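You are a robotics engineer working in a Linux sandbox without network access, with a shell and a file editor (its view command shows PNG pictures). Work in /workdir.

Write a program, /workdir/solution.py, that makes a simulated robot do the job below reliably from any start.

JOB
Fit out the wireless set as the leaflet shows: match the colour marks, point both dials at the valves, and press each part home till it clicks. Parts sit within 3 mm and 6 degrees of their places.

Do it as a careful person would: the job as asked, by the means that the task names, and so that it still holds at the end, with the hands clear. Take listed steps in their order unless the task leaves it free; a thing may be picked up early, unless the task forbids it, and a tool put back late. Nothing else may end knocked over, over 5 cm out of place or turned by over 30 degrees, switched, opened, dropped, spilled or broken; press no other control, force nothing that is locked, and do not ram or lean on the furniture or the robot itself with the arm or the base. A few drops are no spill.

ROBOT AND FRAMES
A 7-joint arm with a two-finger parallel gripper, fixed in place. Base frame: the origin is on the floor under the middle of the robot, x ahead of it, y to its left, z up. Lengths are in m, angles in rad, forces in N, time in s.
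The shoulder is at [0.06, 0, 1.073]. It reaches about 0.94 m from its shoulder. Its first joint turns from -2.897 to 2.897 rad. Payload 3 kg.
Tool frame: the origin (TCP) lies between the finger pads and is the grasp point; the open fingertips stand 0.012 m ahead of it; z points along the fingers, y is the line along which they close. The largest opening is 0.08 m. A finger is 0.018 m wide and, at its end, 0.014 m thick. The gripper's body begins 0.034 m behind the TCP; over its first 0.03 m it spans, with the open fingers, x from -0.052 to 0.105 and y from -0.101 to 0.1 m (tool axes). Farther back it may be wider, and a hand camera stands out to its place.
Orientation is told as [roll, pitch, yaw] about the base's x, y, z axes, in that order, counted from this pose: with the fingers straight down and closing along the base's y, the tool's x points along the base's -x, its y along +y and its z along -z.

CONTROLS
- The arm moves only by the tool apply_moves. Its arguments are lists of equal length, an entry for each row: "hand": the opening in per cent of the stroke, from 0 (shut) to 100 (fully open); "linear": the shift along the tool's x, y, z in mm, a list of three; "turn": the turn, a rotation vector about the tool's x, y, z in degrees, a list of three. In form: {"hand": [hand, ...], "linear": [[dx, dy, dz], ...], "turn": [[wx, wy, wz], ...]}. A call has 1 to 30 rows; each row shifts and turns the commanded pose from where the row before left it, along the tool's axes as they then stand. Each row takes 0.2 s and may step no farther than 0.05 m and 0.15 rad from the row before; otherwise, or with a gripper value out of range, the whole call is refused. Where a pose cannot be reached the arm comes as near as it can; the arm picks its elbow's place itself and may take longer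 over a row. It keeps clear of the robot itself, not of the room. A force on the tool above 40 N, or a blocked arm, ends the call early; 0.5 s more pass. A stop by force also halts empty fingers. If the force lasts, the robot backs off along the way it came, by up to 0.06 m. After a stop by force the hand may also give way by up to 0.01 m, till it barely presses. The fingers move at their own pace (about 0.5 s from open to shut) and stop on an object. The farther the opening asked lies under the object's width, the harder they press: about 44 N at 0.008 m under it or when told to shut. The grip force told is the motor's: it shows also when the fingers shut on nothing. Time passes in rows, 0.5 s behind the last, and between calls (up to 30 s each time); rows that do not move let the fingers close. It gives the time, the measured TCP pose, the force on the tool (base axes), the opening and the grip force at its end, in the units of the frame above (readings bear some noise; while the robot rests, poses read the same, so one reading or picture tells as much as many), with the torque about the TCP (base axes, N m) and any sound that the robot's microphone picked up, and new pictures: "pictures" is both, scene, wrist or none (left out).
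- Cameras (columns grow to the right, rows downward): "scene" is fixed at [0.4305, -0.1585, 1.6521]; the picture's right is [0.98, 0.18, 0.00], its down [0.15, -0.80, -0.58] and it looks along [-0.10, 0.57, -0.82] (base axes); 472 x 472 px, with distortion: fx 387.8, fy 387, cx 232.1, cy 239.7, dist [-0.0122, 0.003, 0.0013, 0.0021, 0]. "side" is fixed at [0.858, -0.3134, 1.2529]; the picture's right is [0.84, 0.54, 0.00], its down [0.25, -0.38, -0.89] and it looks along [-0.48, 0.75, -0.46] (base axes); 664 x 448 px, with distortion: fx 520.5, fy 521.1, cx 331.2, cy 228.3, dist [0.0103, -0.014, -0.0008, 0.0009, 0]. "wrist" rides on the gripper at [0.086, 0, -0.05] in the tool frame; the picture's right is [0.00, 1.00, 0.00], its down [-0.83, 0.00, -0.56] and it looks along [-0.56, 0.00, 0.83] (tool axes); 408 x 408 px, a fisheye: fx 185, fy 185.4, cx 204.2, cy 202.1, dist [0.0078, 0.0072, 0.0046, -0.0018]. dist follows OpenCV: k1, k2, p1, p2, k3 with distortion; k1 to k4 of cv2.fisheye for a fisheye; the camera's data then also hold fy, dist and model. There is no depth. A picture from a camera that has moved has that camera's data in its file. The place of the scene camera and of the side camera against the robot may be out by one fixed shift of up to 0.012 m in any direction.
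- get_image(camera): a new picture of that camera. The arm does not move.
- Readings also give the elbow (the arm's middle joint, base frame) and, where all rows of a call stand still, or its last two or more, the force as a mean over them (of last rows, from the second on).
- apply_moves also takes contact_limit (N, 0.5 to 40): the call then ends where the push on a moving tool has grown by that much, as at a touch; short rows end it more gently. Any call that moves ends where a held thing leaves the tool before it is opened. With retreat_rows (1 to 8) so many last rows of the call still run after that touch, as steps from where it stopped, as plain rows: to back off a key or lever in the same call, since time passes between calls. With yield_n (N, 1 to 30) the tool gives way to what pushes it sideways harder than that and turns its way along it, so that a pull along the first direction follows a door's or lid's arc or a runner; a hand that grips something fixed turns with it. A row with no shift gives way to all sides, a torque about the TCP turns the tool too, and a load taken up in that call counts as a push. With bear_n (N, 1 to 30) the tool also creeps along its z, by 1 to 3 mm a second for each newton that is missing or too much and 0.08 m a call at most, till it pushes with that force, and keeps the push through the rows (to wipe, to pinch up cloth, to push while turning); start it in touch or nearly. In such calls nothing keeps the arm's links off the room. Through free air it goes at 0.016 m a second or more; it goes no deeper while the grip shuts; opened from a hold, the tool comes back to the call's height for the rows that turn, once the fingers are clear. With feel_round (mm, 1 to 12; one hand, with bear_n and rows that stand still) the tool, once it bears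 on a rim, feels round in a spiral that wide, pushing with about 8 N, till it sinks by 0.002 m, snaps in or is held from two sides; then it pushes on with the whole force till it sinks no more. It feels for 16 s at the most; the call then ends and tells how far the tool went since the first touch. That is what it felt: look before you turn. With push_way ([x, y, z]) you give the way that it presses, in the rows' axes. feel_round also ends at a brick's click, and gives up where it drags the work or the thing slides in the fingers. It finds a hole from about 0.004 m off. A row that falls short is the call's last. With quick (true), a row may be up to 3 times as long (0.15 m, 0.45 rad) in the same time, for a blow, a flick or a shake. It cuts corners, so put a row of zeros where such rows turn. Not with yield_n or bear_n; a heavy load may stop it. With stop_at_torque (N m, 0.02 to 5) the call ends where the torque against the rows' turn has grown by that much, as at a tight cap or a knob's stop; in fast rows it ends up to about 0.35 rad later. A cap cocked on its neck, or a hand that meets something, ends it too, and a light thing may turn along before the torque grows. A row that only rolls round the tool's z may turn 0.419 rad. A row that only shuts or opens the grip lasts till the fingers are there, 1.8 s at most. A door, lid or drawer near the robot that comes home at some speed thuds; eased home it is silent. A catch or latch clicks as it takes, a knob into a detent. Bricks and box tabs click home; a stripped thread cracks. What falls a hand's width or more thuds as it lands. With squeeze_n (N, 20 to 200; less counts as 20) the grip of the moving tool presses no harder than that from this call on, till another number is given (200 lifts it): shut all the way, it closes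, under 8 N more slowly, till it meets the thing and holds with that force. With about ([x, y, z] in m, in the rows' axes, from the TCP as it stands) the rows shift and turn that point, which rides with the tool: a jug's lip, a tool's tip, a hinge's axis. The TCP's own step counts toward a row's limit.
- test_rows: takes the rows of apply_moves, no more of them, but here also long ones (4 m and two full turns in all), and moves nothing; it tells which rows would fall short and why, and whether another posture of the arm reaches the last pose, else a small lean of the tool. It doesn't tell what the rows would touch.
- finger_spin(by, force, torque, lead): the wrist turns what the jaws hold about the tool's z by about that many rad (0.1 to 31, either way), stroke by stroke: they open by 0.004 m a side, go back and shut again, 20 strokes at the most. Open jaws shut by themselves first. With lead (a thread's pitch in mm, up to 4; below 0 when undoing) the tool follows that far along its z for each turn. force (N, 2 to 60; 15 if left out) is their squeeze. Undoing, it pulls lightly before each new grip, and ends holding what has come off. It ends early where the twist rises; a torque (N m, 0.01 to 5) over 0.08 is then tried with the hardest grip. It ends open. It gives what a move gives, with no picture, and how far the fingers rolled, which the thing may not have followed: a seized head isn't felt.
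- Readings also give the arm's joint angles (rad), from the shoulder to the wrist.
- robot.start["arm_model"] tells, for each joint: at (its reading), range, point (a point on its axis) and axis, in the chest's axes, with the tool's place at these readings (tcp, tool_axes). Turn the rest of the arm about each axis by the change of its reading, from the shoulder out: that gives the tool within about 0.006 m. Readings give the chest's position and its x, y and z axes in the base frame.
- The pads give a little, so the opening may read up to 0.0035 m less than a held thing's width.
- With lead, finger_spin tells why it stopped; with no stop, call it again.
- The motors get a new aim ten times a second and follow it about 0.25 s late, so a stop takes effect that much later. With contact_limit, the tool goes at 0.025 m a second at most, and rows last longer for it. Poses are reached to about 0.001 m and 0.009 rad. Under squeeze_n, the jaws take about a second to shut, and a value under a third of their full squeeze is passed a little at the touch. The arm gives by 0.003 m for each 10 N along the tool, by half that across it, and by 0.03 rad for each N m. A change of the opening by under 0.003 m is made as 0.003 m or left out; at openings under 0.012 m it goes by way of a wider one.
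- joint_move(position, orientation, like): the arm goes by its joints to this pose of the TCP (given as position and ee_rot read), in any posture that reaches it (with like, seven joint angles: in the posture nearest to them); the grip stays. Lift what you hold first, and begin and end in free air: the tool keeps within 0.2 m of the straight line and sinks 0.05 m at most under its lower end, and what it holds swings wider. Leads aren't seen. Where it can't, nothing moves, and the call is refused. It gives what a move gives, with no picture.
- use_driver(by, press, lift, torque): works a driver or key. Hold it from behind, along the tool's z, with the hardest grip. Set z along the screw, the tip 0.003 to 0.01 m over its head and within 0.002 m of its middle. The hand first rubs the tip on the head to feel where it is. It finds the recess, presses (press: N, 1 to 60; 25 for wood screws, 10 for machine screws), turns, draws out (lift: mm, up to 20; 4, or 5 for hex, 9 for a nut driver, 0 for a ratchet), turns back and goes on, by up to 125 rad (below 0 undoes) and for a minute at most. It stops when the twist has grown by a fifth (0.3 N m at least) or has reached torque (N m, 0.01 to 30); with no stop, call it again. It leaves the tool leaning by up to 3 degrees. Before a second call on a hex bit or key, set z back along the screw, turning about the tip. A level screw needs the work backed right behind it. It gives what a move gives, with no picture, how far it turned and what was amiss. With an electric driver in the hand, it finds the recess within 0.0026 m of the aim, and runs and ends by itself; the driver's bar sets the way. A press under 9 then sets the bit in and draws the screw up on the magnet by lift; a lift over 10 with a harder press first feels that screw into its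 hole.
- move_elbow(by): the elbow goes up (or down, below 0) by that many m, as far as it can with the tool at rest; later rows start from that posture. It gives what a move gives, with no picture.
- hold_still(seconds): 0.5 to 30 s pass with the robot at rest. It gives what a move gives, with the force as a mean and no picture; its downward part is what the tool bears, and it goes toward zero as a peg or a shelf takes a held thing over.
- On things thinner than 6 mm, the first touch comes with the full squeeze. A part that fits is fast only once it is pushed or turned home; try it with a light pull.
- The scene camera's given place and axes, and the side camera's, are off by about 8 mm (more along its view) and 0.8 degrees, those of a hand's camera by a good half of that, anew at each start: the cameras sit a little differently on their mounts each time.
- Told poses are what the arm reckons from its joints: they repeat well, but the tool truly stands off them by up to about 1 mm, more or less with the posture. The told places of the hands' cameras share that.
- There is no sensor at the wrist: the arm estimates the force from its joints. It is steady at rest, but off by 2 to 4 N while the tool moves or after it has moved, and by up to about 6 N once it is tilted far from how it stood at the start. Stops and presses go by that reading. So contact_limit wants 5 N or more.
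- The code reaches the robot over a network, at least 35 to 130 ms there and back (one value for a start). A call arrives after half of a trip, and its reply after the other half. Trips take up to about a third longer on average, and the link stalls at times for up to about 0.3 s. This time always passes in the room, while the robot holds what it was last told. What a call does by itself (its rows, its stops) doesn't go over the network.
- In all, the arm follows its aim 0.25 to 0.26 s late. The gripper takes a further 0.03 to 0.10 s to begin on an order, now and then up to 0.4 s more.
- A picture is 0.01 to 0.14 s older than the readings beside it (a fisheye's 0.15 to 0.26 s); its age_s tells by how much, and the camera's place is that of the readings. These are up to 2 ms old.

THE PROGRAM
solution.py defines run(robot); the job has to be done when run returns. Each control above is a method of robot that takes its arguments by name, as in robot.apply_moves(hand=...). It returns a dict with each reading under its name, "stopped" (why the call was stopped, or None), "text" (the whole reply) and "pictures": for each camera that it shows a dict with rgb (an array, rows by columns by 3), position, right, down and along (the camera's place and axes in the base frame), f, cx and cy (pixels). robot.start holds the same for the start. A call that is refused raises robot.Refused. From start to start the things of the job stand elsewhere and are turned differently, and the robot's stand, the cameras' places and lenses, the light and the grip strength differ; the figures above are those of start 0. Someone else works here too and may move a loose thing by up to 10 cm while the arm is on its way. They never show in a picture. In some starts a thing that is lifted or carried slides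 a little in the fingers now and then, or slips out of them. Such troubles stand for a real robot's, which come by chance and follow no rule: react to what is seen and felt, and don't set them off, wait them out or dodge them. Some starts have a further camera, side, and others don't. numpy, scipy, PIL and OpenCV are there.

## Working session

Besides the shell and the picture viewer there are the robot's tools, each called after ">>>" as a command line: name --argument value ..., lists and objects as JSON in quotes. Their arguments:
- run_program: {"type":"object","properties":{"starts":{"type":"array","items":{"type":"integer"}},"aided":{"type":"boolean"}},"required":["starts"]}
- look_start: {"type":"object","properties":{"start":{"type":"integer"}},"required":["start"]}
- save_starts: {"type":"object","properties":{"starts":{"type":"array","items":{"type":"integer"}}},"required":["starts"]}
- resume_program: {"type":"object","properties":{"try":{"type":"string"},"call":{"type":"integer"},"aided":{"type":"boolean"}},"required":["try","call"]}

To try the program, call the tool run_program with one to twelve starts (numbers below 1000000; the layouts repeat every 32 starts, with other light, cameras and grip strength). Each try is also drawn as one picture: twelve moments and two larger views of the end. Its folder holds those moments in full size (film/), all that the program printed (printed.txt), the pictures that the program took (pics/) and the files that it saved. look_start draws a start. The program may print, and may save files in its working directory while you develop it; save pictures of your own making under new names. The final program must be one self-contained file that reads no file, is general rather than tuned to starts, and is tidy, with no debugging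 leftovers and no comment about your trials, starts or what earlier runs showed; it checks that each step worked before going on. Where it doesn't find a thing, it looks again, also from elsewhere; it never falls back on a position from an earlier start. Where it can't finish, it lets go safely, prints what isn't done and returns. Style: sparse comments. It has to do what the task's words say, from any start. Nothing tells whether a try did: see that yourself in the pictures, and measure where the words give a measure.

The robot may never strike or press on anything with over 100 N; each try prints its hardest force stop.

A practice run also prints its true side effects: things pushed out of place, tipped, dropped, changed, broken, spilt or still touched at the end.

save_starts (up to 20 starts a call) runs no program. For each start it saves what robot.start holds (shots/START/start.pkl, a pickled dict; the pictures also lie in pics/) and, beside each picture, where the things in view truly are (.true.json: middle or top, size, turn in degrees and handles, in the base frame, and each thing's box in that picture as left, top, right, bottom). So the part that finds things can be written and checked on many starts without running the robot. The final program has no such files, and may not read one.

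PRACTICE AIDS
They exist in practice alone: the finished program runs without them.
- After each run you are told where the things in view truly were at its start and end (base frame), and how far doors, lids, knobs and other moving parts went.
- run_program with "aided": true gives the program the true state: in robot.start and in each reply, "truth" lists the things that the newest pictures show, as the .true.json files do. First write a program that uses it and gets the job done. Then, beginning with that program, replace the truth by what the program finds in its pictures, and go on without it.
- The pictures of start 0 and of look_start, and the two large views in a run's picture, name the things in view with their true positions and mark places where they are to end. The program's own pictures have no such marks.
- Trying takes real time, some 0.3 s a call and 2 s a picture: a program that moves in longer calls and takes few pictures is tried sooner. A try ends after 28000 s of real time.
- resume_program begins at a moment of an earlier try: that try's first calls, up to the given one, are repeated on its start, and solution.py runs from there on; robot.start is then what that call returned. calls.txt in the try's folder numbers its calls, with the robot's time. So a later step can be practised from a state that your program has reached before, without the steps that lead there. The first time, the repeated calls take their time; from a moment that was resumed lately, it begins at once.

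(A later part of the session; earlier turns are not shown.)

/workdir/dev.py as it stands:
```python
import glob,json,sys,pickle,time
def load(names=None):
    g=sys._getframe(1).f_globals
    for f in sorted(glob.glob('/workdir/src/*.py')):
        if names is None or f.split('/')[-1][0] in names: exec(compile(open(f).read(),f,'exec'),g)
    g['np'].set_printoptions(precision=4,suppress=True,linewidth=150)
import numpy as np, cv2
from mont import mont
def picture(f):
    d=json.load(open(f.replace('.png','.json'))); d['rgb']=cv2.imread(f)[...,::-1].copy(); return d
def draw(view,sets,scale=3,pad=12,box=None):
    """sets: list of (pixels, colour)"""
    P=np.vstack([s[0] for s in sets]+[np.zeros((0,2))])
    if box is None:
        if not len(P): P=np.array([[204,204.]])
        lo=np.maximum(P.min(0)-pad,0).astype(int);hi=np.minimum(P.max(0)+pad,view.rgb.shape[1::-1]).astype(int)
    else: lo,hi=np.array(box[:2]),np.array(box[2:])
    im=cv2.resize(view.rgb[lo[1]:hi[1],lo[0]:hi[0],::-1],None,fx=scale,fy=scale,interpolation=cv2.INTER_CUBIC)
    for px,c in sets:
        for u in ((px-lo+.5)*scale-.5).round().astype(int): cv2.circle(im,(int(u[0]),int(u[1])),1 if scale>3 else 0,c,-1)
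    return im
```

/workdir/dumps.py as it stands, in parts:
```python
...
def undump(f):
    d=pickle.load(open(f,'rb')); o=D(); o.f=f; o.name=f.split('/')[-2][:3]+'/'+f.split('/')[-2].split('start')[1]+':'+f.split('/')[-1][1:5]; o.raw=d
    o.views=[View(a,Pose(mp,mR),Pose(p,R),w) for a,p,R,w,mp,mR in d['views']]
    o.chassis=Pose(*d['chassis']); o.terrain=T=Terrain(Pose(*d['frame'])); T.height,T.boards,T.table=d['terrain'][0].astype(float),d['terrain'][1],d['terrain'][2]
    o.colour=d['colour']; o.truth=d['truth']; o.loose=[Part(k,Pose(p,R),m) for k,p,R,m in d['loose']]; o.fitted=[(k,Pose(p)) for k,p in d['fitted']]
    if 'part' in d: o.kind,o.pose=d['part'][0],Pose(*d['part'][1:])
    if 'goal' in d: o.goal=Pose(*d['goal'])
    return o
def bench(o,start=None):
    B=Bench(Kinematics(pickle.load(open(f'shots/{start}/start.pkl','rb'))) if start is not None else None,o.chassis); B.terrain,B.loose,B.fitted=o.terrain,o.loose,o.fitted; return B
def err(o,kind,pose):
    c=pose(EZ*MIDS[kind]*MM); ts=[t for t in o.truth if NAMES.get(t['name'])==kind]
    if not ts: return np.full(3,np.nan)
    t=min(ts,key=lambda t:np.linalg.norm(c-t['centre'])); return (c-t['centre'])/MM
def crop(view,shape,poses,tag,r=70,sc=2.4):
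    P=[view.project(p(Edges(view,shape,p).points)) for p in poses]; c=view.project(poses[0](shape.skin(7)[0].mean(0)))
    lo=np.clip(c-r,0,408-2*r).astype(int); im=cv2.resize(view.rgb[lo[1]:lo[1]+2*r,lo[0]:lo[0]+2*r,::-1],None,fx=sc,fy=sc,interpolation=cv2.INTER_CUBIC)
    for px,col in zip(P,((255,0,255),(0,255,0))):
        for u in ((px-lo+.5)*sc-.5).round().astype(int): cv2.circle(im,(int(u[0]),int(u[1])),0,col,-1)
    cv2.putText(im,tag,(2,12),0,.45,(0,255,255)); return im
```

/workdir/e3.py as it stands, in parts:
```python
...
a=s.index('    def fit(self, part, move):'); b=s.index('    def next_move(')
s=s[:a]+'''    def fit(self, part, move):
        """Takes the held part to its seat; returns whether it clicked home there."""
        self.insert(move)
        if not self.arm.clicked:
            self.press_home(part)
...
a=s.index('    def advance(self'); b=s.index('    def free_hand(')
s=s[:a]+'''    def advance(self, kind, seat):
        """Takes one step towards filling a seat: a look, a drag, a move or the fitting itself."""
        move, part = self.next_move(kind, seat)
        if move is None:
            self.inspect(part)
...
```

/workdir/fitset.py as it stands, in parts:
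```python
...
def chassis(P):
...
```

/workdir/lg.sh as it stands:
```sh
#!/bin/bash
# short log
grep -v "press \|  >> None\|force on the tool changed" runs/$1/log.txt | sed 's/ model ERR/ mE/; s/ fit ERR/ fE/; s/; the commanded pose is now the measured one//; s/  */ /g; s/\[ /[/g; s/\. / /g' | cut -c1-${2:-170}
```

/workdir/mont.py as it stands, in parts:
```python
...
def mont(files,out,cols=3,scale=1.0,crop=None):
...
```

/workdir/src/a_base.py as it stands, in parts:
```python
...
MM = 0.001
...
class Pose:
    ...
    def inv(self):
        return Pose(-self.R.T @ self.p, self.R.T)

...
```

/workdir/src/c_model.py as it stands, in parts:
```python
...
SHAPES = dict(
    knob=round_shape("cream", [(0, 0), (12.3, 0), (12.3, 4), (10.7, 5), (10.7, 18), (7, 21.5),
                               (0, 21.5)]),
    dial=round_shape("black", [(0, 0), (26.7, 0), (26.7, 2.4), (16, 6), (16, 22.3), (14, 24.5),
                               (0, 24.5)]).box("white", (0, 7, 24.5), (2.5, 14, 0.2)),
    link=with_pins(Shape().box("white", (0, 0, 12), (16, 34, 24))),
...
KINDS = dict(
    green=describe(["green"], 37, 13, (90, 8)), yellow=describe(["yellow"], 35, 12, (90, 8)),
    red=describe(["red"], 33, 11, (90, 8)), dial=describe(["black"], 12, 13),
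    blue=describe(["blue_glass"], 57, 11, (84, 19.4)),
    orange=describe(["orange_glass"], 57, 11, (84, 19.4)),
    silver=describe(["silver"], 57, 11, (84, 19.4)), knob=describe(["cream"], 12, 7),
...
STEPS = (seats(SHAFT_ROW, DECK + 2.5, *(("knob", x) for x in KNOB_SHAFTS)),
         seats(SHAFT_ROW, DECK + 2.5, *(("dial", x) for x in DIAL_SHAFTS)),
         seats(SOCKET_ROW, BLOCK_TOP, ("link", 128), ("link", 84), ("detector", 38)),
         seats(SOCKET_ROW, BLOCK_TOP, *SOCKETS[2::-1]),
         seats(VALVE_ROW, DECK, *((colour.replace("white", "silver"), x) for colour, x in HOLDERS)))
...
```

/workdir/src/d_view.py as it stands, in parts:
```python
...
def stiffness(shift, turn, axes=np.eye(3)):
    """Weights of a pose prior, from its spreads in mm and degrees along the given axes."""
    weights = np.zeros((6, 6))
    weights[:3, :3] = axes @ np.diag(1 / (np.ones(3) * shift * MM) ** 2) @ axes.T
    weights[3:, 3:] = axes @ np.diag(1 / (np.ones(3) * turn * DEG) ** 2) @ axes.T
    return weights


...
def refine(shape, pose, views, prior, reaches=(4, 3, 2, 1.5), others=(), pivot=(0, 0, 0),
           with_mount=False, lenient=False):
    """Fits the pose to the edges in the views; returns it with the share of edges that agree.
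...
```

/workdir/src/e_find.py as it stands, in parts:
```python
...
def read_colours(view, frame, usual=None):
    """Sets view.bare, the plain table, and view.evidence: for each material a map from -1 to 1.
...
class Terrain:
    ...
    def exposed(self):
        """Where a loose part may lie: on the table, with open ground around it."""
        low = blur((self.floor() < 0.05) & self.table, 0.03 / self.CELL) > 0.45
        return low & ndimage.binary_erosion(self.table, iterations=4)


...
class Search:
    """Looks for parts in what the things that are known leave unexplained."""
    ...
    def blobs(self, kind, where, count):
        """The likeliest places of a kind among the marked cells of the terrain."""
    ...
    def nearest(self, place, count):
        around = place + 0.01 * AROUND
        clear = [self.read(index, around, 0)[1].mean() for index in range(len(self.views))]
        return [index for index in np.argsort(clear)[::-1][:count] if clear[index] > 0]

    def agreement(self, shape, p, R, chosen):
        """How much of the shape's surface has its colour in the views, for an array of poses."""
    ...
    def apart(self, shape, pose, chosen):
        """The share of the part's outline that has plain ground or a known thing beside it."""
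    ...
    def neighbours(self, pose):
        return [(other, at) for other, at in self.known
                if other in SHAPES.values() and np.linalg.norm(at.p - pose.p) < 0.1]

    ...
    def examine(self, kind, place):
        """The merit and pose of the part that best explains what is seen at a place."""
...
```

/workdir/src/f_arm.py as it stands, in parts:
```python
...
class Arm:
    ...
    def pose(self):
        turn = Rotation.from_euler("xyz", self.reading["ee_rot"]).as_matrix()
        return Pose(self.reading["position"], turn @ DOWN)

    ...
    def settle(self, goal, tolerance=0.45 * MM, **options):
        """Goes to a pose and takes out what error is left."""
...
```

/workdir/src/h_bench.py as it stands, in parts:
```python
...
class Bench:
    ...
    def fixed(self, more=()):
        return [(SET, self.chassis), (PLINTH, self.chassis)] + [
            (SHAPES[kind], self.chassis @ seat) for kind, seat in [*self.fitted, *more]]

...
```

>>> run_program --starts '[43,32,33,34,35,36,37,38,39,40,41,42]' --aided true

```text
start 43: the program ran to its end; ended at 1000 s after 672 calls; force stops 1, the hardest at 41 N; side effects: none; picture: runs/025_start43/film.png
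truly, at the start (base frame, m): silver valve middle [0.42, -0.131, 0.758], turned -165.0 degrees; blue valve middle [0.725, -0.304, 0.763], turned -69.0 degrees; silver valve middle [0.71, -0.225, 0.791], turned -126.0 degrees; orange valve middle [0.749, -0.171, 0.791], turned -126.0 degrees; silver valve middle [0.633, -0.209, 0.791], turned -126.0 degrees; red coil middle [0.065, -0.549, 0.748], turned 17.0 degrees; yellow coil middle [0.325, -0.686, 0.748], turned -85.0 degrees; green coil middle [0.158, -0.427, 0.748], turned -36.0 degrees; crystal detector middle [0.315, -0.802, 0.748], turned 91.0 degrees; white link plug middle [0.283, -0.747, 0.748], turned 119.0 degrees; white link plug middle [0.341, -0.382, 0.748], turned -146.0 degrees; tuning dial middle [0.491, -0.266, 0.752], turned -122.0 degrees; tuning dial middle [0.335, -0.266, 0.752], turned 18.0 degrees; small cream knob middle [0.287, -0.335, 0.75], turned -92.0 degrees; small cream knob middle [0.433, -0.212, 0.75], turned 54.0 degrees; small cream knob middle [0.27, -0.44, 0.75], turned 82.0 degrees
truly, at the end (base frame, m): silver valve middle [0.485, -0.618, 0.824], turned -152.0 degrees; blue valve middle [0.617, -0.487, 0.824], turned -153.0 degrees; silver valve middle [0.573, -0.531, 0.824], turned 151.0 degrees; orange valve middle [0.529, -0.574, 0.824], turned -175.0 degrees; silver valve middle [0.66, -0.443, 0.824], turned -129.0 degrees; red coil middle [0.612, -0.397, 0.815], turned 46.0 degrees; yellow coil middle [0.574, -0.436, 0.817], turned 45.0 degrees; green coil middle [0.536, -0.474, 0.819], turned 45.0 degrees; crystal detector middle [0.499, -0.511, 0.803], turned -135.0 degrees; white link plug middle [0.436, -0.574, 0.8], turned -135.0 degrees; white link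 plug middle [0.467, -0.543, 0.8], turned -135.0 degrees; tuning dial middle [0.559, -0.349, 0.794], turned -135.0 degrees; tuning dial middle [0.392, -0.516, 0.794], turned -136.0 degrees; small cream knob middle [0.44, -0.468, 0.793], turned -125.0 degrees; small cream knob middle [0.475, -0.433, 0.793], turned -12.0 degrees; small cream knob middle [0.511, -0.397, 0.793], turned 97.0 degrees
While fitting the blue valve: a part slipped out of the hand
All parts clicked home.

start 32: the program ran to its end; ended at 1496 s after 927 calls; force stops 0; side effects: none; picture: runs/025_start32/film.png
truly, at the start (base frame, m): silver valve middle [0.109, 0.516, 0.758], turned -40.0 degrees; blue valve middle [0.353, 0.777, 0.758], turned -171.0 degrees; silver valve middle [0.25, 0.703, 0.791], turned -45.0 degrees; orange valve middle [0.204, 0.749, 0.791], turned -45.0 degrees; silver valve middle [0.223, 0.629, 0.791], turned -45.0 degrees; red coil middle [0.56, 0.107, 0.748], turned 120.0 degrees; yellow coil middle [0.798, 0.297, 0.748], turned -116.0 degrees; green coil middle [0.725, 0.432, 0.748], turned -87.0 degrees; crystal detector middle [0.353, 0.333, 0.748], turned -77.0 degrees; white link plug middle [0.486, 0.26, 0.748], turned 0.0 degrees; white link plug middle [0.49, 0.355, 0.748], turned -164.0 degrees; tuning dial middle [0.262, 0.463, 0.752], turned -46.0 degrees; tuning dial middle [0.36, 0.452, 0.752], turned 112.0 degrees; small cream knob middle [0.143, 0.614, 0.75], turned -9.0 degrees; small cream knob middle [0.706, 0.168, 0.75], turned -145.0 degrees; small cream knob middle [0.749, 0.345, 0.75], turned -99.0 degrees
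truly, at the end (base frame, m): silver valve middle [0.566, 0.609, 0.824], turned -120.0 degrees; blue valve middle [0.522, 0.652, 0.824], turned -86.0 degrees; silver valve middle [0.25, 0.703, 0.791], turned -45.0 degrees; orange valve middle [0.61, 0.564, 0.824], turned -122.0 degrees; silver valve middle [0.479, 0.696, 0.824], turned 156.0 degrees; red coil middle [0.433, 0.648, 0.815], turned -45.0 degrees; yellow coil middle [0.471, 0.609, 0.817], turned -45.0 degrees; green coil middle [0.509, 0.571, 0.819], turned -45.0 degrees; crystal detector middle [0.546, 0.534, 0.803], turned -45.0 degrees; white link plug middle [0.579, 0.502, 0.8], turned -44.0 degrees; white link plug middle [0.61, 0.471, 0.8], turned -45.0 degrees; tuning dial middle [0.385, 0.594, 0.794], turned -45.0 degrees; tuning dial middle [0.552, 0.427, 0.794], turned -45.0 degrees; small cream knob middle [0.504, 0.475, 0.793], turned 14.0 degrees; small cream knob middle [0.433, 0.546, 0.793], turned -23.0 degrees; small cream knob middle [0.468, 0.51, 0.793], turned -9.0 degrees
While fitting the silver valve: a part is not where it was seen
While fitting the silver valve: a part is not where it was seen
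While fitting the silver valve: no way to get at one
While fitting the silver valve: no way to get at one
While fitting the silver valve: a part is not where it was seen
While fitting the silver valve: no way to get at one
While fitting the silver valve: no way to get at one
While fitting the silver valve: no way to get at one
Not done: the silver valve, +124 mm from the set's middle.
ABORT

start 33: the program ran to its end; ended at 1266 s after 830 calls; force stops 0; side effects: none; picture: runs/025_start33/film.png
truly, at the start (base frame, m): silver valve middle [0.096, 0.728, 0.758], turned 149.0 degrees; blue valve middle [0.297, 0.656, 0.791], turned -45.0 degrees; silver valve middle [0.25, 0.703, 0.791], turned -45.0 degrees; orange valve middle [0.283, 0.812, 0.758], turned -169.0 degrees; silver valve middle [0.152, 0.508, 0.758], turned 129.0 degrees; red coil middle [0.682, 0.168, 0.748], turned 27.0 degrees; yellow coil middle [0.409, 0.316, 0.748], turned -25.0 degrees; green coil middle [0.77, 0.287, 0.748], turned -134.0 degrees; crystal detector middle [0.475, 0.194, 0.748], turned -161.0 degrees; white link plug middle [0.781, 0.476, 0.748], turned 107.0 degrees; white link plug middle [0.512, 0.284, 0.748], turned 79.0 degrees; tuning dial middle [0.253, 0.393, 0.752], turned 124.0 degrees; tuning dial middle [0.391, 0.423, 0.752], turned -33.0 degrees; small cream knob middle [0.266, 0.541, 0.75], turned 72.0 degrees; small cream knob middle [0.693, 0.396, 0.75], turned -93.0 degrees; small cream knob middle [0.567, 0.184, 0.75], turned -100.0 degrees
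truly, at the end (base frame, m): silver valve middle [0.653, 0.522, 0.824], turned -143.0 degrees; blue valve middle [0.523, 0.652, 0.824], turned 156.0 degrees; silver valve middle [0.479, 0.698, 0.824], turned -136.0 degrees; orange valve middle [0.609, 0.565, 0.824], turned -72.0 degrees; silver valve middle [0.566, 0.609, 0.824], turned -103.0 degrees; red coil middle [0.433, 0.648, 0.815], turned -45.0 degrees; yellow coil middle [0.471, 0.61, 0.817], turned -45.0 degrees; green coil middle [0.509, 0.571, 0.819], turned -45.0 degrees; crystal detector middle [0.546, 0.535, 0.803], turned -45.0 degrees; white link plug middle [0.61, 0.471, 0.8], turned -45.0 degrees; white link plug middle [0.578, 0.502, 0.8], turned -45.0 degrees; tuning dial middle [0.552, 0.427, 0.794], turned -45.0 degrees; tuning dial middle [0.385, 0.594, 0.794], turned -45.0 degrees; small cream knob middle [0.468, 0.511, 0.793], turned 155.0 degrees; small cream knob middle [0.503, 0.475, 0.793], turned 10.0 degrees; small cream knob middle [0.433, 0.546, 0.793], turned -96.0 degrees
While fitting the detector: a part slipped out of the hand
While fitting the yellow coil: the held thing left the tool; the commanded pose is now the measured one
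All parts clicked home.

start 34: the program ran to its end; ended at 1027 s after 656 calls; force stops 0; side effects: none; picture: runs/025_start34/film.png
truly, at the start (base frame, m): silver valve middle [0.553, 0.177, 0.758], turned 180.0 degrees; blue valve middle [0.831, 0.229, 0.758], turned 69.0 degrees; silver valve middle [0.744, 0.28, 0.791], turned -95.0 degrees; orange valve middle [0.749, 0.346, 0.791], turned -95.0 degrees; silver valve middle [0.656, 0.178, 0.765], turned -126.0 degrees; red coil middle [0.654, -0.164, 0.748], turned -149.0 degrees; yellow coil middle [0.832, -0.23, 0.748], turned -80.0 degrees; green coil middle [0.859, -0.32, 0.748], turned 77.0 degrees; crystal detector middle [0.488, -0.405, 0.748], turned -118.0 degrees; white link plug middle [0.786, -0.377, 0.748], turned -6.0 degrees; white link plug middle [0.598, -0.451, 0.748], turned -139.0 degrees; tuning dial middle [0.645, 0.031, 0.752], turned 73.0 degrees; tuning dial middle [0.517, -0.086, 0.752], turned 170.0 degrees; small cream knob middle [0.572, -0.018, 0.75], turned -153.0 degrees; small cream knob middle [0.51, -0.215, 0.75], turned 94.0 degrees; small cream knob middle [0.63, -0.052, 0.75], turned -173.0 degrees
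truly, at the end (base frame, m): silver valve middle [0.88, -0.02, 0.824], turned 161.0 degrees; blue valve middle [0.88, 0.042, 0.824], turned -125.0 degrees; silver valve middle [0.879, -0.144, 0.824], turned 138.0 degrees; orange valve middle [0.88, -0.082, 0.824], turned -147.0 degrees; silver valve middle [0.88, 0.104, 0.824], turned 145.0 degrees; red coil middle [0.814, 0.102, 0.815], turned -90.0 degrees; yellow coil middle [0.814, 0.048, 0.817], turned -90.0 degrees; green coil middle [0.814, -0.006, 0.819], turned -90.0 degrees; crystal detector middle [0.814, -0.058, 0.803], turned -90.0 degrees; white link plug middle [0.814, -0.104, 0.8], turned -89.0 degrees; white link plug middle [0.814, -0.148, 0.8], turned 90.0 degrees; tuning dial middle [0.742, 0.098, 0.794], turned -90.0 degrees; tuning dial middle [0.742, -0.138, 0.794], turned -90.0 degrees; small cream knob middle [0.742, -0.07, 0.793], turned 170.0 degrees; small cream knob middle [0.742, -0.02, 0.793], turned 73.0 degrees; small cream knob middle [0.742, 0.03, 0.793], turned 34.0 degrees
All parts clicked home.

start 35: the program ran to its end; ended at 1529 s after 967 calls; force stops 0; side effects: none; picture: runs/025_start35/film.png
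truly, at the start (base frame, m): silver valve middle [0.552, 0.403, 0.791], turned -90.0 degrees; blue valve middle [0.624, 0.304, 0.791], turned -90.0 degrees; silver valve middle [0.785, 0.383, 0.758], turned 58.0 degrees; orange valve middle [0.58, 0.491, 0.758], turned 94.0 degrees; silver valve middle [0.552, 0.337, 0.791], turned -90.0 degrees; red coil middle [0.357, -0.169, 0.748], turned 67.0 degrees; yellow coil middle [0.753, -0.28, 0.748], turned 91.0 degrees; green coil middle [0.479, -0.131, 0.748], turned 1.0 degrees; crystal detector middle [0.645, -0.311, 0.748], turned 145.0 degrees; white link plug middle [0.552, -0.144, 0.765], turned -90.0 degrees; white link plug middle [0.72, -0.151, 0.748], turned 8.0 degrees; tuning dial middle [0.474, 0.264, 0.752], turned -10.0 degrees; tuning dial middle [0.438, 0.182, 0.752], turned 66.0 degrees; small cream knob middle [0.529, 0.023, 0.75], turned 148.0 degrees; small cream knob middle [0.525, -0.046, 0.75], turned -23.0 degrees; small cream knob middle [0.471, 0.076, 0.75], turned 38.0 degrees
truly, at the end (base frame, m): silver valve middle [0.78, -0.044, 0.824], turned 156.0 degrees; blue valve middle [0.781, 0.142, 0.824], turned 61.0 degrees; silver valve middle [0.782, 0.204, 0.824], turned 127.0 degrees; orange valve middle [0.78, 0.018, 0.824], turned -162.0 degrees; silver valve middle [0.78, 0.081, 0.824], turned -72.0 degrees; red coil middle [0.714, 0.202, 0.815], turned 90.0 degrees; yellow coil middle [0.714, 0.148, 0.817], turned 90.0 degrees; green coil middle [0.714, 0.094, 0.819], turned 90.0 degrees; crystal detector middle [0.714, 0.042, 0.803], turned 91.0 degrees; white link plug middle [0.714, -0.004, 0.8], turned -90.0 degrees; white link plug middle [0.714, -0.048, 0.8], turned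 -90.0 degrees; tuning dial middle [0.642, -0.038, 0.794], turned -89.0 degrees; tuning dial middle [0.642, 0.198, 0.794], turned -90.0 degrees; small cream knob middle [0.642, 0.13, 0.793], turned 128.0 degrees; small cream knob middle [0.642, 0.08, 0.793], turned 54.0 degrees; small cream knob middle [0.642, 0.03, 0.793], turned -16.0 degrees
While fitting the detector: a part slipped out of the hand
While fitting the detector: a part slipped out of the hand
While fitting the green coil: it did not go into its socket
While fitting the green coil: a part slipped out of the hand
While fitting the yellow coil: a part slipped out of the hand
All parts clicked home.

start 36: the program ran to its end; ended at 974 s after 639 calls; force stops 0; side effects: none; picture: runs/025_start36/film.png
truly, at the start (base frame, m): silver valve middle [0.494, 0.475, 0.758], turned 55.0 degrees; blue valve middle [0.712, 0.398, 0.791], turned -108.0 degrees; silver valve middle [0.732, 0.461, 0.791], turned -108.0 degrees; orange valve middle [0.752, 0.524, 0.791], turned -108.0 degrees; silver valve middle [0.653, 0.452, 0.791], turned -108.0 degrees; red coil middle [0.786, -0.075, 0.748], turned 85.0 degrees; yellow coil middle [0.551, -0.037, 0.748], turned 81.0 degrees; green coil middle [0.845, -0.184, 0.748], turned -139.0 degrees; crystal detector middle [0.533, 0.103, 0.748], turned 77.0 degrees; white link plug middle [0.441, 0.134, 0.748], turned 114.0 degrees; white link plug middle [0.466, -0.122, 0.748], turned 24.0 degrees; tuning dial middle [0.468, 0.249, 0.752], turned 144.0 degrees; tuning dial middle [0.572, 0.215, 0.752], turned -53.0 degrees; small cream knob middle [0.569, 0.313, 0.75], turned 21.0 degrees; small cream knob middle [0.518, -0.186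, 0.75], turned -177.0 degrees; small cream knob middle [0.537, -0.099, 0.75], turned 33.0 degrees
truly, at the end (base frame, m): silver valve middle [0.83, 0.304, 0.824], turned 152.0 degrees; blue valve middle [0.83, 0.242, 0.824], turned -104.0 degrees; silver valve middle [0.83, 0.18, 0.824], turned 176.0 degrees; orange valve middle [0.83, 0.118, 0.824], turned 165.0 degrees; silver valve middle [0.83, 0.057, 0.824], turned -79.0 degrees; red coil middle [0.764, 0.302, 0.815], turned -90.0 degrees; yellow coil middle [0.764, 0.248, 0.817], turned -90.0 degrees; green coil middle [0.764, 0.194, 0.819], turned -89.0 degrees; crystal detector middle [0.764, 0.142, 0.803], turned -91.0 degrees; white link plug middle [0.764, 0.096, 0.8], turned -90.0 degrees; white link plug middle [0.764, 0.052, 0.8], turned -90.0 degrees; tuning dial middle [0.692, 0.062, 0.794], turned -90.0 degrees; tuning dial middle [0.692, 0.298, 0.794], turned -89.0 degrees; small cream knob middle [0.692, 0.23, 0.793], turned 175.0 degrees; small cream knob middle [0.692, 0.18, 0.793], turned -112.0 degrees; small cream knob middle [0.692, 0.13, 0.793], turned 34.0 degrees
While fitting the detector: a part slipped out of the hand
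All parts clicked home.

start 37: the program ran to its end; ended at 1597 s after 921 calls; force stops 0; side effects: none; picture: runs/025_start37/film.png
truly, at the start (base frame, m): silver valve middle [0.602, 0.353, 0.791], turned -90.0 degrees; blue valve middle [0.739, 0.306, 0.758], turned 73.0 degrees; silver valve middle [0.674, 0.32, 0.791], turned -90.0 degrees; orange valve middle [0.824, 0.254, 0.758], turned -177.0 degrees; silver valve middle [0.401, 0.209, 0.758], turned 147.0 degrees; red coil middle [0.512, -0.17, 0.748], turned -170.0 degrees; yellow coil middle [0.623, -0.098, 0.748], turned 27.0 degrees; green coil middle [0.459, -0.268, 0.748], turned -86.0 degrees; crystal detector middle [0.572, -0.409, 0.748], turned -63.0 degrees; white link plug middle [0.825, -0.314, 0.748], turned 106.0 degrees; white link plug middle [0.576, 0.018, 0.748], turned -20.0 degrees; tuning dial middle [0.576, 0.168, 0.752], turned -88.0 degrees; tuning dial middle [0.557, 0.088, 0.752], turned -176.0 degrees; small cream knob middle [0.771, -0.286, 0.75], turned 122.0 degrees; small cream knob middle [0.573, -0.076, 0.75], turned -24.0 degrees; small cream knob middle [0.491, 0.081, 0.75], turned -17.0 degrees
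truly, at the end (base frame, m): silver valve middle [0.83, -0.094, 0.824], turned 158.0 degrees; blue valve middle [0.83, 0.092, 0.824], turned 109.0 degrees; silver valve middle [0.83, 0.03, 0.824], turned 179.0 degrees; orange valve middle [0.83, -0.031, 0.824], turned -142.0 degrees; silver valve middle [0.83, 0.154, 0.824], turned 95.0 degrees; red coil middle [0.764, 0.152, 0.815], turned 89.0 degrees; yellow coil middle [0.764, 0.098, 0.817], turned -90.0 degrees; green coil middle [0.764, 0.044, 0.819], turned -90.0 degrees; crystal detector middle [0.764, -0.008, 0.803], turned -90.0 degrees; white link plug middle [0.764, -0.098, 0.8], turned -90.0 degrees; white link plug middle [0.764, -0.054, 0.8], turned -90.0 degrees; tuning dial middle [0.692, 0.148, 0.794], turned -89.0 degrees; tuning dial middle [0.692, -0.088, 0.794], turned -90.0 degrees; small cream knob middle [0.692, 0.08, 0.793], turned -155.0 degrees; small cream knob middle [0.692, -0.02, 0.793], turned -56.0 degrees; small cream knob middle [0.692, 0.03, 0.793], turned 16.0 degrees
While fitting the detector: the held thing left the tool; the commanded pose is now the measured one
While fitting the detector: no way to get at one
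While fitting the detector: no way to get at one
While fitting the detector: no way to get at one
While fitting the detector: no way to get at one
All parts clicked home.

start 38: the program ran to its end; ended at 975 s after 656 calls; force stops 0; side effects: none; picture: runs/025_start38/film.png
truly, at the start (base frame, m): silver valve middle [0.449, 0.459, 0.758], turned -89.0 degrees; blue valve middle [0.649, 0.384, 0.791], turned -81.0 degrees; silver valve middle [0.639, 0.449, 0.791], turned -81.0 degrees; orange valve middle [0.628, 0.514, 0.791], turned -81.0 degrees; silver valve middle [0.511, 0.308, 0.758], turned 108.0 degrees; red coil middle [0.763, -0.097, 0.748], turned -96.0 degrees; yellow coil middle [0.479, -0.131, 0.748], turned 83.0 degrees; green coil middle [0.762, -0.204, 0.748], turned 20.0 degrees; crystal detector middle [0.538, 0.083, 0.748], turned -177.0 degrees; white link plug middle [0.488, 0.052, 0.748], turned 27.0 degrees; white link plug middle [0.372, -0.234, 0.748], turned 10.0 degrees; tuning dial middle [0.401, 0.166, 0.752], turned -23.0 degrees; tuning dial middle [0.508, 0.218, 0.752], turned -112.0 degrees; small cream knob middle [0.706, -0.117, 0.75], turned -44.0 degrees; small cream knob middle [0.45, 0.376, 0.75], turned -74.0 degrees; small cream knob middle [0.517, 0.148, 0.75], turned -159.0 degrees
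truly, at the end (base frame, m): silver valve middle [0.78, 0.13, 0.824], turned 147.0 degrees; blue valve middle [0.781, 0.191, 0.824], turned 88.0 degrees; silver valve middle [0.78, 0.006, 0.824], turned 156.0 degrees; orange valve middle [0.781, 0.068, 0.824], turned 119.0 degrees; silver valve middle [0.78, 0.254, 0.824], turned 128.0 degrees; red coil middle [0.714, 0.252, 0.815], turned -90.0 degrees; yellow coil middle [0.714, 0.198, 0.817], turned -90.0 degrees; green coil middle [0.714, 0.144, 0.819], turned -90.0 degrees; crystal detector middle [0.714, 0.092, 0.803], turned 91.0 degrees; white link plug middle [0.714, 0.046, 0.8], turned 90.0 degrees; white link plug middle [0.714, 0.002, 0.8], turned 90.0 degrees; tuning dial middle [0.642, 0.012, 0.794], turned -90.0 degrees; tuning dial middle [0.642, 0.248, 0.794], turned -90.0 degrees; small cream knob middle [0.642, 0.18, 0.793], turned 93.0 degrees; small cream knob middle [0.642, 0.08, 0.793], turned -117.0 degrees; small cream knob middle [0.642, 0.13, 0.793], turned -153.0 degrees
All parts clicked home.

start 39: the program ran to its end; ended at 933 s after 611 calls; force stops 1, the hardest at 40 N; side effects: none; picture: runs/025_start39/film.png
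truly, at the start (base frame, m): silver valve middle [0.131, 0.676, 0.791], turned -44.0 degrees; blue valve middle [0.44, 0.788, 0.758], turned 55.0 degrees; silver valve middle [0.205, 0.704, 0.791], turned -44.0 degrees; orange valve middle [0.292, 0.831, 0.758], turned -120.0 degrees; silver valve middle [0.178, 0.63, 0.791], turned -44.0 degrees; red coil middle [0.342, 0.361, 0.748], turned 2.0 degrees; yellow coil middle [0.714, 0.399, 0.748], turned -122.0 degrees; green coil middle [0.782, 0.342, 0.748], turned -27.0 degrees; crystal detector middle [0.488, 0.203, 0.748], turned 131.0 degrees; white link plug middle [0.284, 0.444, 0.748], turned 152.0 degrees; white link plug middle [0.4, 0.303, 0.748], turned 158.0 degrees; tuning dial middle [0.297, 0.553, 0.752], turned -42.0 degrees; tuning dial middle [0.431, 0.405, 0.752], turned 20.0 degrees; small cream knob middle [0.218, 0.537, 0.75], turned 62.0 degrees; small cream knob middle [0.485, 0.332, 0.75], turned 38.0 degrees; small cream knob middle [0.584, 0.11, 0.75], turned -154.0 degrees
truly, at the end (base frame, m): silver valve middle [0.479, 0.695, 0.824], turned 158.0 degrees; blue valve middle [0.522, 0.652, 0.824], turned -56.0 degrees; silver valve middle [0.566, 0.608, 0.824], turned 133.0 degrees; orange valve middle [0.61, 0.564, 0.824], turned -73.0 degrees; silver valve middle [0.653, 0.52, 0.824], turned -90.0 degrees; red coil middle [0.433, 0.648, 0.815], turned -45.0 degrees; yellow coil middle [0.471, 0.609, 0.817], turned -45.0 degrees; green coil middle [0.509, 0.571, 0.819], turned -45.0 degrees; crystal detector middle [0.546, 0.534, 0.803], turned 135.0 degrees; white link plug middle [0.61, 0.471, 0.8], turned -45.0 degrees; white link plug middle [0.578, 0.502, 0.8], turned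 -45.0 degrees; tuning dial middle [0.385, 0.594, 0.794], turned -45.0 degrees; tuning dial middle [0.552, 0.427, 0.794], turned -45.0 degrees; small cream knob middle [0.503, 0.475, 0.793], turned 34.0 degrees; small cream knob middle [0.468, 0.51, 0.793], turned 118.0 degrees; small cream knob middle [0.433, 0.546, 0.793], turned -110.0 degrees
All parts clicked home.

start 40: the program ran to its end; ended at 951 s after 652 calls; force stops 2, the hardest at 40 N; side effects: none; picture: runs/025_start40/film.png
truly, at the start (base frame, m): silver valve middle [0.447, 0.514, 0.758], turned 169.0 degrees; blue valve middle [0.624, 0.404, 0.791], turned -90.0 degrees; silver valve middle [0.624, 0.47, 0.791], turned -90.0 degrees; orange valve middle [0.563, 0.58, 0.764], turned 137.0 degrees; silver valve middle [0.486, 0.424, 0.763], turned -178.0 degrees; red coil middle [0.556, 0.032, 0.748], turned -152.0 degrees; yellow coil middle [0.748, -0.162, 0.748], turned 118.0 degrees; green coil middle [0.452, 0.064, 0.748], turned -140.0 degrees; crystal detector middle [0.437, 0.222, 0.748], turned 97.0 degrees; white link plug middle [0.641, -0.223, 0.748], turned -38.0 degrees; white link plug middle [0.469, -0.167, 0.748], turned 164.0 degrees; tuning dial middle [0.389, 0.281, 0.752], turned -10.0 degrees; tuning dial middle [0.466, 0.317, 0.752], turned -91.0 degrees; small cream knob middle [0.549, 0.318, 0.75], turned -106.0 degrees; small cream knob middle [0.727, -0.068, 0.75], turned -96.0 degrees; small cream knob middle [0.492, -0.101, 0.75], turned 131.0 degrees
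truly, at the end (base frame, m): silver valve middle [0.78, 0.18, 0.824], turned -22.0 degrees; blue valve middle [0.779, 0.243, 0.824], turned 179.0 degrees; silver valve middle [0.78, 0.056, 0.824], turned -170.0 degrees; orange valve middle [0.78, 0.118, 0.824], turned -133.0 degrees; silver valve middle [0.78, 0.304, 0.824], turned 144.0 degrees; red coil middle [0.714, 0.302, 0.815], turned -90.0 degrees; yellow coil middle [0.714, 0.248, 0.817], turned -90.0 degrees; green coil middle [0.714, 0.194, 0.819], turned -90.0 degrees; crystal detector middle [0.714, 0.142, 0.803], turned -90.0 degrees; white link plug middle [0.714, 0.052, 0.8], turned -90.0 degrees; white link plug middle [0.714, 0.096, 0.8], turned -90.0 degrees; tuning dial middle [0.642, 0.062, 0.794], turned -90.0 degrees; tuning dial middle [0.642, 0.298, 0.794], turned -90.0 degrees; small cream knob middle [0.642, 0.18, 0.793], turned -67.0 degrees; small cream knob middle [0.642, 0.23, 0.793], turned -29.0 degrees; small cream knob middle [0.642, 0.13, 0.793], turned -178.0 degrees
All parts clicked home.

start 41: the program ran to its end; ended at 1018 s after 678 calls; force stops 0; side effects: none; picture: runs/025_start41/film.png
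truly, at the start (base frame, m): silver valve middle [0.552, 0.453, 0.791], turned -90.0 degrees; blue valve middle [0.822, 0.432, 0.758], turned 24.0 degrees; silver valve middle [0.624, 0.42, 0.791], turned -90.0 degrees; orange valve middle [0.699, 0.492, 0.758], turned -34.0 degrees; silver valve middle [0.552, 0.387, 0.791], turned -90.0 degrees; red coil middle [0.451, -0.203, 0.748], turned 15.0 degrees; yellow coil middle [0.796, -0.103, 0.748], turned -86.0 degrees; green coil middle [0.408, -0.091, 0.748], turned -43.0 degrees; crystal detector middle [0.501, -0.124, 0.748], turned -10.0 degrees; white link plug middle [0.643, -0.266, 0.748], turned -100.0 degrees; white link plug middle [0.709, -0.163, 0.748], turned 93.0 degrees; tuning dial middle [0.408, 0.289, 0.752], turned 94.0 degrees; tuning dial middle [0.522, 0.273, 0.752], turned 12.0 degrees; small cream knob middle [0.46, 0.148, 0.75], turned 161.0 degrees; small cream knob middle [0.434, -0.269, 0.75], turned 78.0 degrees; small cream knob middle [0.528, 0.159, 0.75], turned -142.0 degrees
truly, at the end (base frame, m): silver valve middle [0.781, 0.13, 0.824], turned -40.0 degrees; blue valve middle [0.78, 0.192, 0.824], turned -77.0 degrees; silver valve middle [0.78, 0.006, 0.824], turned -97.0 degrees; orange valve middle [0.78, 0.068, 0.824], turned -145.0 degrees; silver valve middle [0.78, 0.254, 0.824], turned -96.0 degrees; red coil middle [0.714, 0.252, 0.815], turned 90.0 degrees; yellow coil middle [0.714, 0.198, 0.817], turned 89.0 degrees; green coil middle [0.714, 0.144, 0.819], turned 90.0 degrees; crystal detector middle [0.714, 0.092, 0.803], turned -90.0 degrees; white link plug middle [0.714, 0.046, 0.8], turned -90.0 degrees; white link plug middle [0.714, 0.002, 0.8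], turned -90.0 degrees; tuning dial middle [0.642, 0.012, 0.794], turned -90.0 degrees; tuning dial middle [0.642, 0.248, 0.794], turned -90.0 degrees; small cream knob middle [0.642, 0.08, 0.793], turned -172.0 degrees; small cream knob middle [0.642, 0.13, 0.793], turned -168.0 degrees; small cream knob middle [0.642, 0.18, 0.793], turned -140.0 degrees
All parts clicked home.

start 42: the program ran to its end; ended at 1266 s after 819 calls; force stops 0; side effects: none; picture: runs/025_start42/film.png
truly, at the start (base frame, m): silver valve middle [0.202, 0.685, 0.763], turned 178.0 degrees; blue valve middle [0.368, 0.585, 0.791], turned -45.0 degrees; silver valve middle [0.409, 0.684, 0.758], turned 162.0 degrees; orange valve middle [0.394, 0.771, 0.758], turned -85.0 degrees; silver valve middle [0.294, 0.558, 0.791], turned -45.0 degrees; red coil middle [0.846, 0.341, 0.759], turned -126.0 degrees; yellow coil middle [0.616, 0.033, 0.748], turned -154.0 degrees; green coil middle [0.733, 0.237, 0.784], turned -45.0 degrees; crystal detector middle [0.841, 0.297, 0.748], turned 116.0 degrees; white link plug middle [0.587, 0.259, 0.748], turned 143.0 degrees; white link plug middle [0.579, 0.173, 0.748], turned -38.0 degrees; tuning dial middle [0.408, 0.319, 0.752], turned -22.0 degrees; tuning dial middle [0.381, 0.457, 0.752], turned -28.0 degrees; small cream knob middle [0.505, 0.263, 0.75], turned -15.0 degrees; small cream knob middle [0.333, 0.407, 0.75], turned -56.0 degrees; small cream knob middle [0.844, 0.184, 0.75], turned -75.0 degrees
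truly, at the end (base frame, m): silver valve middle [0.724, 0.449, 0.824], turned -118.0 degrees; blue valve middle [0.593, 0.582, 0.824], turned 34.0 degrees; silver valve middle [0.637, 0.537, 0.824], turned -94.0 degrees; orange valve middle [0.68, 0.493, 0.824], turned -81.0 degrees; silver valve middle [0.549, 0.625, 0.824], turned 127.0 degrees; red coil middle [0.504, 0.577, 0.815], turned 135.0 degrees; yellow coil middle [0.542, 0.539, 0.817], turned 134.0 degrees; green coil middle [0.58, 0.5, 0.819], turned 135.0 degrees; crystal detector middle [0.617, 0.464, 0.803], turned -46.0 degrees; white link plug middle [0.68, 0.4, 0.8], turned -46.0 degrees; white link plug middle [0.649, 0.431, 0.8], turned -45.0 degrees; tuning dial middle [0.456, 0.523, 0.794], turned -45.0 degrees; tuning dial middle [0.622, 0.356, 0.794], turned -46.0 degrees; small cream knob middle [0.574, 0.404, 0.793], turned 1.0 degrees; small cream knob middle [0.539, 0.44, 0.793], turned -29.0 degrees; small cream knob middle [0.504, 0.475, 0.793], turned -134.0 degrees
While fitting the red coil: it did not go into its socket
All parts clicked home.
```

```bash
cd /workdir; ./lg.sh 025_start32 220 | grep "survey\|TROUBLE\|inspect sil\|PLAN.*sil\|travel"; echo; ./lg.sh 025_start37 220 | grep -A45 "TROUBLE the held"
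```

```text
 48 447 survey 10 gre(229,67)66 yel(381,25)59 red(361,-291)60 dia(-35,-184)94 dia(-113,-247)88 blu(-256,46)79 ora(-357,-84)50 sil(-264,-329)74 sil(-257,-155)53 sil(-290,-83)49 kno(410,-141)85 kno(315,15)81 kno(-304,-223)
 400 1334 PLAN fit silver [-257 -155 65.] -> [-124 71.] c0.0 (az108 ln10 cam-10) (az-75 ln10 cam-10)
 408 1356 inspect silver 0.49 0.59 moved [-2 0.9 -0 ] 0.04 ERR [-1.5 1.5 -0.1] tilt 0/0
 408 1359 PLAN fit silver [-259 -156 64.] -> [-124 71.] c0.0 (az115 ln10 cam-10) (az-75 ln10 cam-10)
 420 1394 inspect silver 0.53 0.6 moved [1.6 -1.5 -0 ] 0.07 ERR [0.2 0 -0.1] tilt 0/0
 420 1398 PLAN fit silver [-257 -156 64.] -> [-124 71.] c0.0 (az85 ln10 cam-10) (az-75 ln10 cam-10)
 498 1617 PLAN fit silver [-290 -83 64.] -> [0 71.] c0.0 (az25 ln10 cam-10) (az-60 ln10 cam-10)
 498 1619 travel 5
 503 1632 travel 5
 506 1649 inspect silver 0.48 0.5 moved [-2 -0.2 -0 ] 0.03 ERR [-0.9 0.9 -0.1] tilt 0/0
 506 1649 TROUBLE a part is not where it was seen
 538 1736 survey 10 ora(-357,-84)52 sil(-264,-330)73 sil(-95,109)47
 538 1737 PLAN fit silver [-264 -330 19.] -> [0 71.] c1.3 (az-108 ln54 cam+54) (az-60 ln30 cam-30)
 607 1956 inspect silver NONE
 607 1956 TROUBLE a part is not where it was seen
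 660 2105 survey 17 
 660 2106 PLAN none silver 124.0
 660 2106 TROUBLE no way to get at one
 660 2107 travel 4
 714 2233 survey 17 
 714 2233 PLAN none silver 124.0
 714 2233 TROUBLE no way to get at one
 714 2234 travel 5
 747 2302 survey 10 sil(35,103)46
 756 2342 inspect silver NONE
 756 2342 TROUBLE a part is not where it was seen
 810 2470 survey 17 
 810 2471 PLAN none silver 124.0
 810 2471 TROUBLE no way to get at one
 810 2472 travel 4
 864 2614 survey 17 
 864 2614 PLAN none silver 124.0
 864 2614 TROUBLE no way to get at one
 864 2615 travel 4
 918 2772 survey 17 
 918 2773 PLAN none silver 124.0
 918 2773 TROUBLE no way to get at one
 918 2774 travel 4

 182 777 TROUBLE the held thing left the tool
 217 826 relocate 0.84 [-0 -0.1 -0 ] [-0 0 0.]
 238 1040 survey 17 gre(285,-302)73 yel(116,-137)78 red(197,-235)76 blu(-261,-20)74 ora(-229,78)86 sil(-189,-349)68 sil(-324,-157)62 sil(-290,-84)61 lin(9,-189)78 lin(349,66)65
 238 1041 PLAN none detector 38.0
 238 1041 TROUBLE no way to get at one
 238 1042 travel 3
 270 1117 relocate 0.83 [-0.3 -0.2 0 ] [-0 -0 -0.]
 291 1315 survey 17 gre(285,-302)72 yel(116,-137)76 red(197,-235)76 blu(-261,-20)74 ora(-229,78)87 sil(-190,-349)71 sil(-324,-157)63 sil(-290,-84)60 lin(10,-189)80 lin(349,67)66
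 291 1315 PLAN none detector 38.0
 291 1315 TROUBLE no way to get at one
 291 1316 travel 3
 323 1388 relocate 0.82 [-0.1 -0.1 0 ] [-0 -0 -0.]
 344 1569 survey 17 gre(285,-302)74 yel(116,-137)77 red(197,-235)76 blu(-261,-20)75 ora(-229,78)86 sil(-190,-349)71 sil(-324,-157)62 sil(-290,-84)60 lin(9,-189)79 lin(349,67)64
 344 1570 PLAN none detector 38.0
 344 1570 TROUBLE no way to get at one
 344 1572 travel 3
 376 1646 relocate 0.83 [-0.1 -0 0 ] [-0 0 -0.]
 397 1845 survey 17 gre(285,-302)73 yel(116,-137)77 red(197,-235)76 blu(-261,-20)76 ora(-229,78)86 sil(-190,-348)70 sil(-324,-157)61 sil(-290,-84)57 lin(9,-189)77 lin(349,67)66
 397 1847 PLAN none detector 38.0
 397 1847 TROUBLE no way to get at one
 397 1851 travel 3
 429 1922 relocate 0.85 [-0.2 -0.2 -0 ] [-0 -0 0.]
 450 2128 survey 17 gre(285,-302)73 yel(116,-137)77 red(197,-235)77 blu(-261,-20)75 ora(-229,78)85 sil(-190,-349)68 sil(-324,-157)63 sil(-290,-84)60 lin(9,-189)76 lin(349,67)68 det(254,-142)44
 450 2132 PLAN stage link [9 -189 8.] -> [-1 -197.] c3.5 (az70 ln10 cam+10) (az60 ln10 cam+10)
 451 2156 travel 4
 455 2163 recheck link 0.88 0.88 moved [0.7 0.1 -0 ] 0.03 ERR [-0 0.9 -0.5] tilt 90/90
 458 2167 gripped 32.9 34.0 [0.1 -0.4 -0.1] [0 0.4 0.4]
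 463 2178 put [-0.4 0.1 -0.1] [0.6 1 -0.1]
 465 2180 PLAN fit link [-1 -197 8.] -> [84 5.] c0.4 (az-120 ln49 cam+49) (az-0 ln41 cam-41)
 469 2188 recheck link 0.94 0.94 moved [-0 0.3 0 ] 0.17 ERR [-0.2 0.4 -0.5] tilt 90/90
 472 2193 gripped 33.1 34.0 [-0 -0 0.3] [0.6 -0.5 -0.5]
 477 2210 align link 0.81 d [-0.9 0 -0.9] [-0.1 -0.1 0 ] set 0.6 [-0.3 1.2 0 ] mE [-0.5 1.1 -1.7] tilt 0/0 fE [-0.5 1.2 -0.4] tilt 0/0
 482 2221 try 1.32 [-2.2 0.1 11 ]
 487 2232 PLAN stage link [349 67 8.] -> [-297 -269.] c4.6 (az-74 ln20 cam-20) (az135 ln20 cam-20)
 492 2242 recheck link 0.89 0.89 moved [0.5 0.4 -0 ] 0.83 ERR [0.4 2 -0.6] tilt 90/90
 497 2248 gripped 22.5 24.0 [0.6 0.2 -0.3] [0.4 -0.7 -1.1]
 503 2268 put [0.2 0.3 1 ] [-0.5 1.8 0.5]
 505 2270 PLAN fit link [-297 -269 8.] -> [128 5.] c0.1 (az-135 ln45 cam+45) (az-0 ln45 cam-45)
 510 2280 recheck link 0.94 0.94 moved [0.6 0.2 0 ] 0.29 ERR [0.1 0.2 -0.6] tilt 90/90
 513 2285 gripped 33.1 34.0 [0 0 -0.4] [0.6 -0.5 -0.8]
 518 2298 align link 0.86 d [-0.9 0.3 -1 ] [-0.3 -0.2 0.2] set 0.58 [-0.6 0.2 -0.1] mE [-0.3 1.1 -1.8] tilt 0/0 fE [-0.6 1 -0.4] tilt 1/0
 522 2306 try 1.37 [-3.8 0.3 10.6]
 527 2317 PLAN stage detector [254 -142 28.] -> [-297 -269.] c4.1 (az-17 ln0 cam+0) (az-135 ln8 cam+7)
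 535 2333 inspect detector 0.46 0.83 moved [-0.2 0.6 -1.1] 7.78 ERR [0 1.2 -1 ] tilt 90/89
 535 2335 PLAN stage detector [253 -142 26.] -> [-297 -269.] c4.0 (az-17 ln0 cam+0) (az-43 ln1 cam+0)
 539 2345 recheck detector 0.78 0.78 moved [1 -0.3 0 ] 0.18 ERR [1.1 0.8 -1 ] tilt 90/89
```

```bash
cd /workdir; ls runs/025_start32 | grep "survey\|0506"; ls runs/025_start37 | grep survey; cat > t51.py <<'EOF'
from dumps import *
def prep(f):
    o=undump(f); B=bench(o)
    B.fitted=[pl for pl in sum(STEPS,[]) if any(k==pl[0] and np.allclose(p.p,pl[1].p) for k,p in o.fitted)]
    for v in o.views: read_colours(v,o.terrain.frame,o.colour)
    return o,B
def parts(S,kind,pose,ch):
    sh=SHAPES[kind]; views=[S.views[i] for i in ch]
    _,share=refine(sh,pose,views,stiffness(.1,.1),(2,1.5),S.neighbours(pose),KINDS[kind].middle); _,len_=refine(sh,pose,views,stiffness(.1,.1),(2,1.5),S.neighbours(pose),KINDS[kind].middle,lenient=True)
    return dict(score=S.agreement(sh,pose.p[None],pose.R[None],ch)[0].round(2),share=round(share,2),lenient=round(len_,2),apart=round(S.apart(sh,pose,ch),2))
if __name__=='__main__':
    ims=[]
    for f,kind,place in (('runs/025_start32/d0506_inspect.pkl','silver',(-290,-83,64)),('runs/025_start32/d0660_survey.pkl','silver',(-290,-83,64)),('runs/025_start37/d0238_survey.pkl','detector',(254,-142,28))):
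        o,B=prep(f); S=Search(o.views,o.terrain,B.fixed()); place=o.chassis(np.array(place)*MM); ch=S.nearest(place,4)
        m,p=S.examine(kind,place); print(f,m)
        print([ (o.chassis.inv()(q)*1000).round() for q in S.blobs(kind,o.terrain.exposed(),12)])
        if p is None: sc,p=S.settle(kind,place,KINDS[kind].rests[0]._replace(height=.0645),ch)
        print(parts(S,kind,p,ch),err(o,kind,p))
        ims+=[crop(o.views[i],SHAPES[kind],[p],str(i),40,4) for i in ch]+[np.zeros((320,320,3),np.uint8)]*(4-len(ch))
    mont(ims,'v/a.png',4,1)
EOF
python3 t51.py
```

```text
d0048_survey.pkl
d0506_inspect.pkl
d0538_survey.pkl
d0660_survey.pkl
d0714_survey.pkl
d0747_survey.pkl
d0810_survey.pkl
d0864_survey.pkl
d0918_survey.pkl
m0506_inspect.png
d0048_survey.pkl
d0238_survey.pkl
d0291_survey.pkl
d0344_survey.pkl
d0397_survey.pkl
d0450_survey.pkl
runs/025_start32/d0506_inspect.pkl 0.4462188403283839
[array([-292.,  -84.,   65.]), array([-264., -332.,   25.]), array([-264., -304.,   45.]), array([-260.,  140.,   45.]), array([-260.,  124.,   65.]), array([-532., -152.,   45.]), array([-268.,  172.,   10.]), array([-560., -164.,   25.]), array([-508., -148.,   65.]), array([-452.,  -40.,   10.]), array([-260., -268.,   65.]), array([-296., -400.,   65.])]
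{'score': np.float64(0.36), 'share': np.float64(0.38), 'lenient': np.float64(0.51), 'apart': np.float64(0.97)} [-0.7  0.6 -0.1]
runs/025_start32/d0660_survey.pkl 0.5256002561121401
[array([-296.,  -80.,   65.]), array([556., -72.,  45.]), array([524., 108.,  10.]), array([-456.,  -44.,   10.]), array([-532., -156.,   45.]), array([120., 164.,  10.]), array([-272.,  176.,   10.]), array([584., 180.,  25.]), array([-628., -220.,   10.]), array([-192.,  176.,   10.]), array([-632.,  -68.,   45.]), array([-632., -144.,   25.])]
{'score': np.float64(0.41), 'share': np.float64(0.47), 'lenient': np.float64(0.67), 'apart': np.float64(0.95)} [ 0.4  1.2 -0.1]
runs/025_start37/d0238_survey.pkl 0.39923327587249013
[array([556., -72.,  45.]), array([ 256., -144.,   25.]), array([332.,  60.,  10.]), array([-628., -296.,   25.]), array([520., 108.,  25.]), array([272., 160.,  45.]), array([ 148., -132.,   10.]), array([496.,  24.,  10.]), array([480.,  16.,  25.]), array([460.,   4.,  45.]), array([-632., -360.,   10.]), array([-192., -348.,   25.])]
{'score': np.float64(0.11), 'share': np.float64(0.61), 'lenient': np.float64(0.88), 'apart': np.float64(0.99)} [ 0.1  0.8 -0.2]
```

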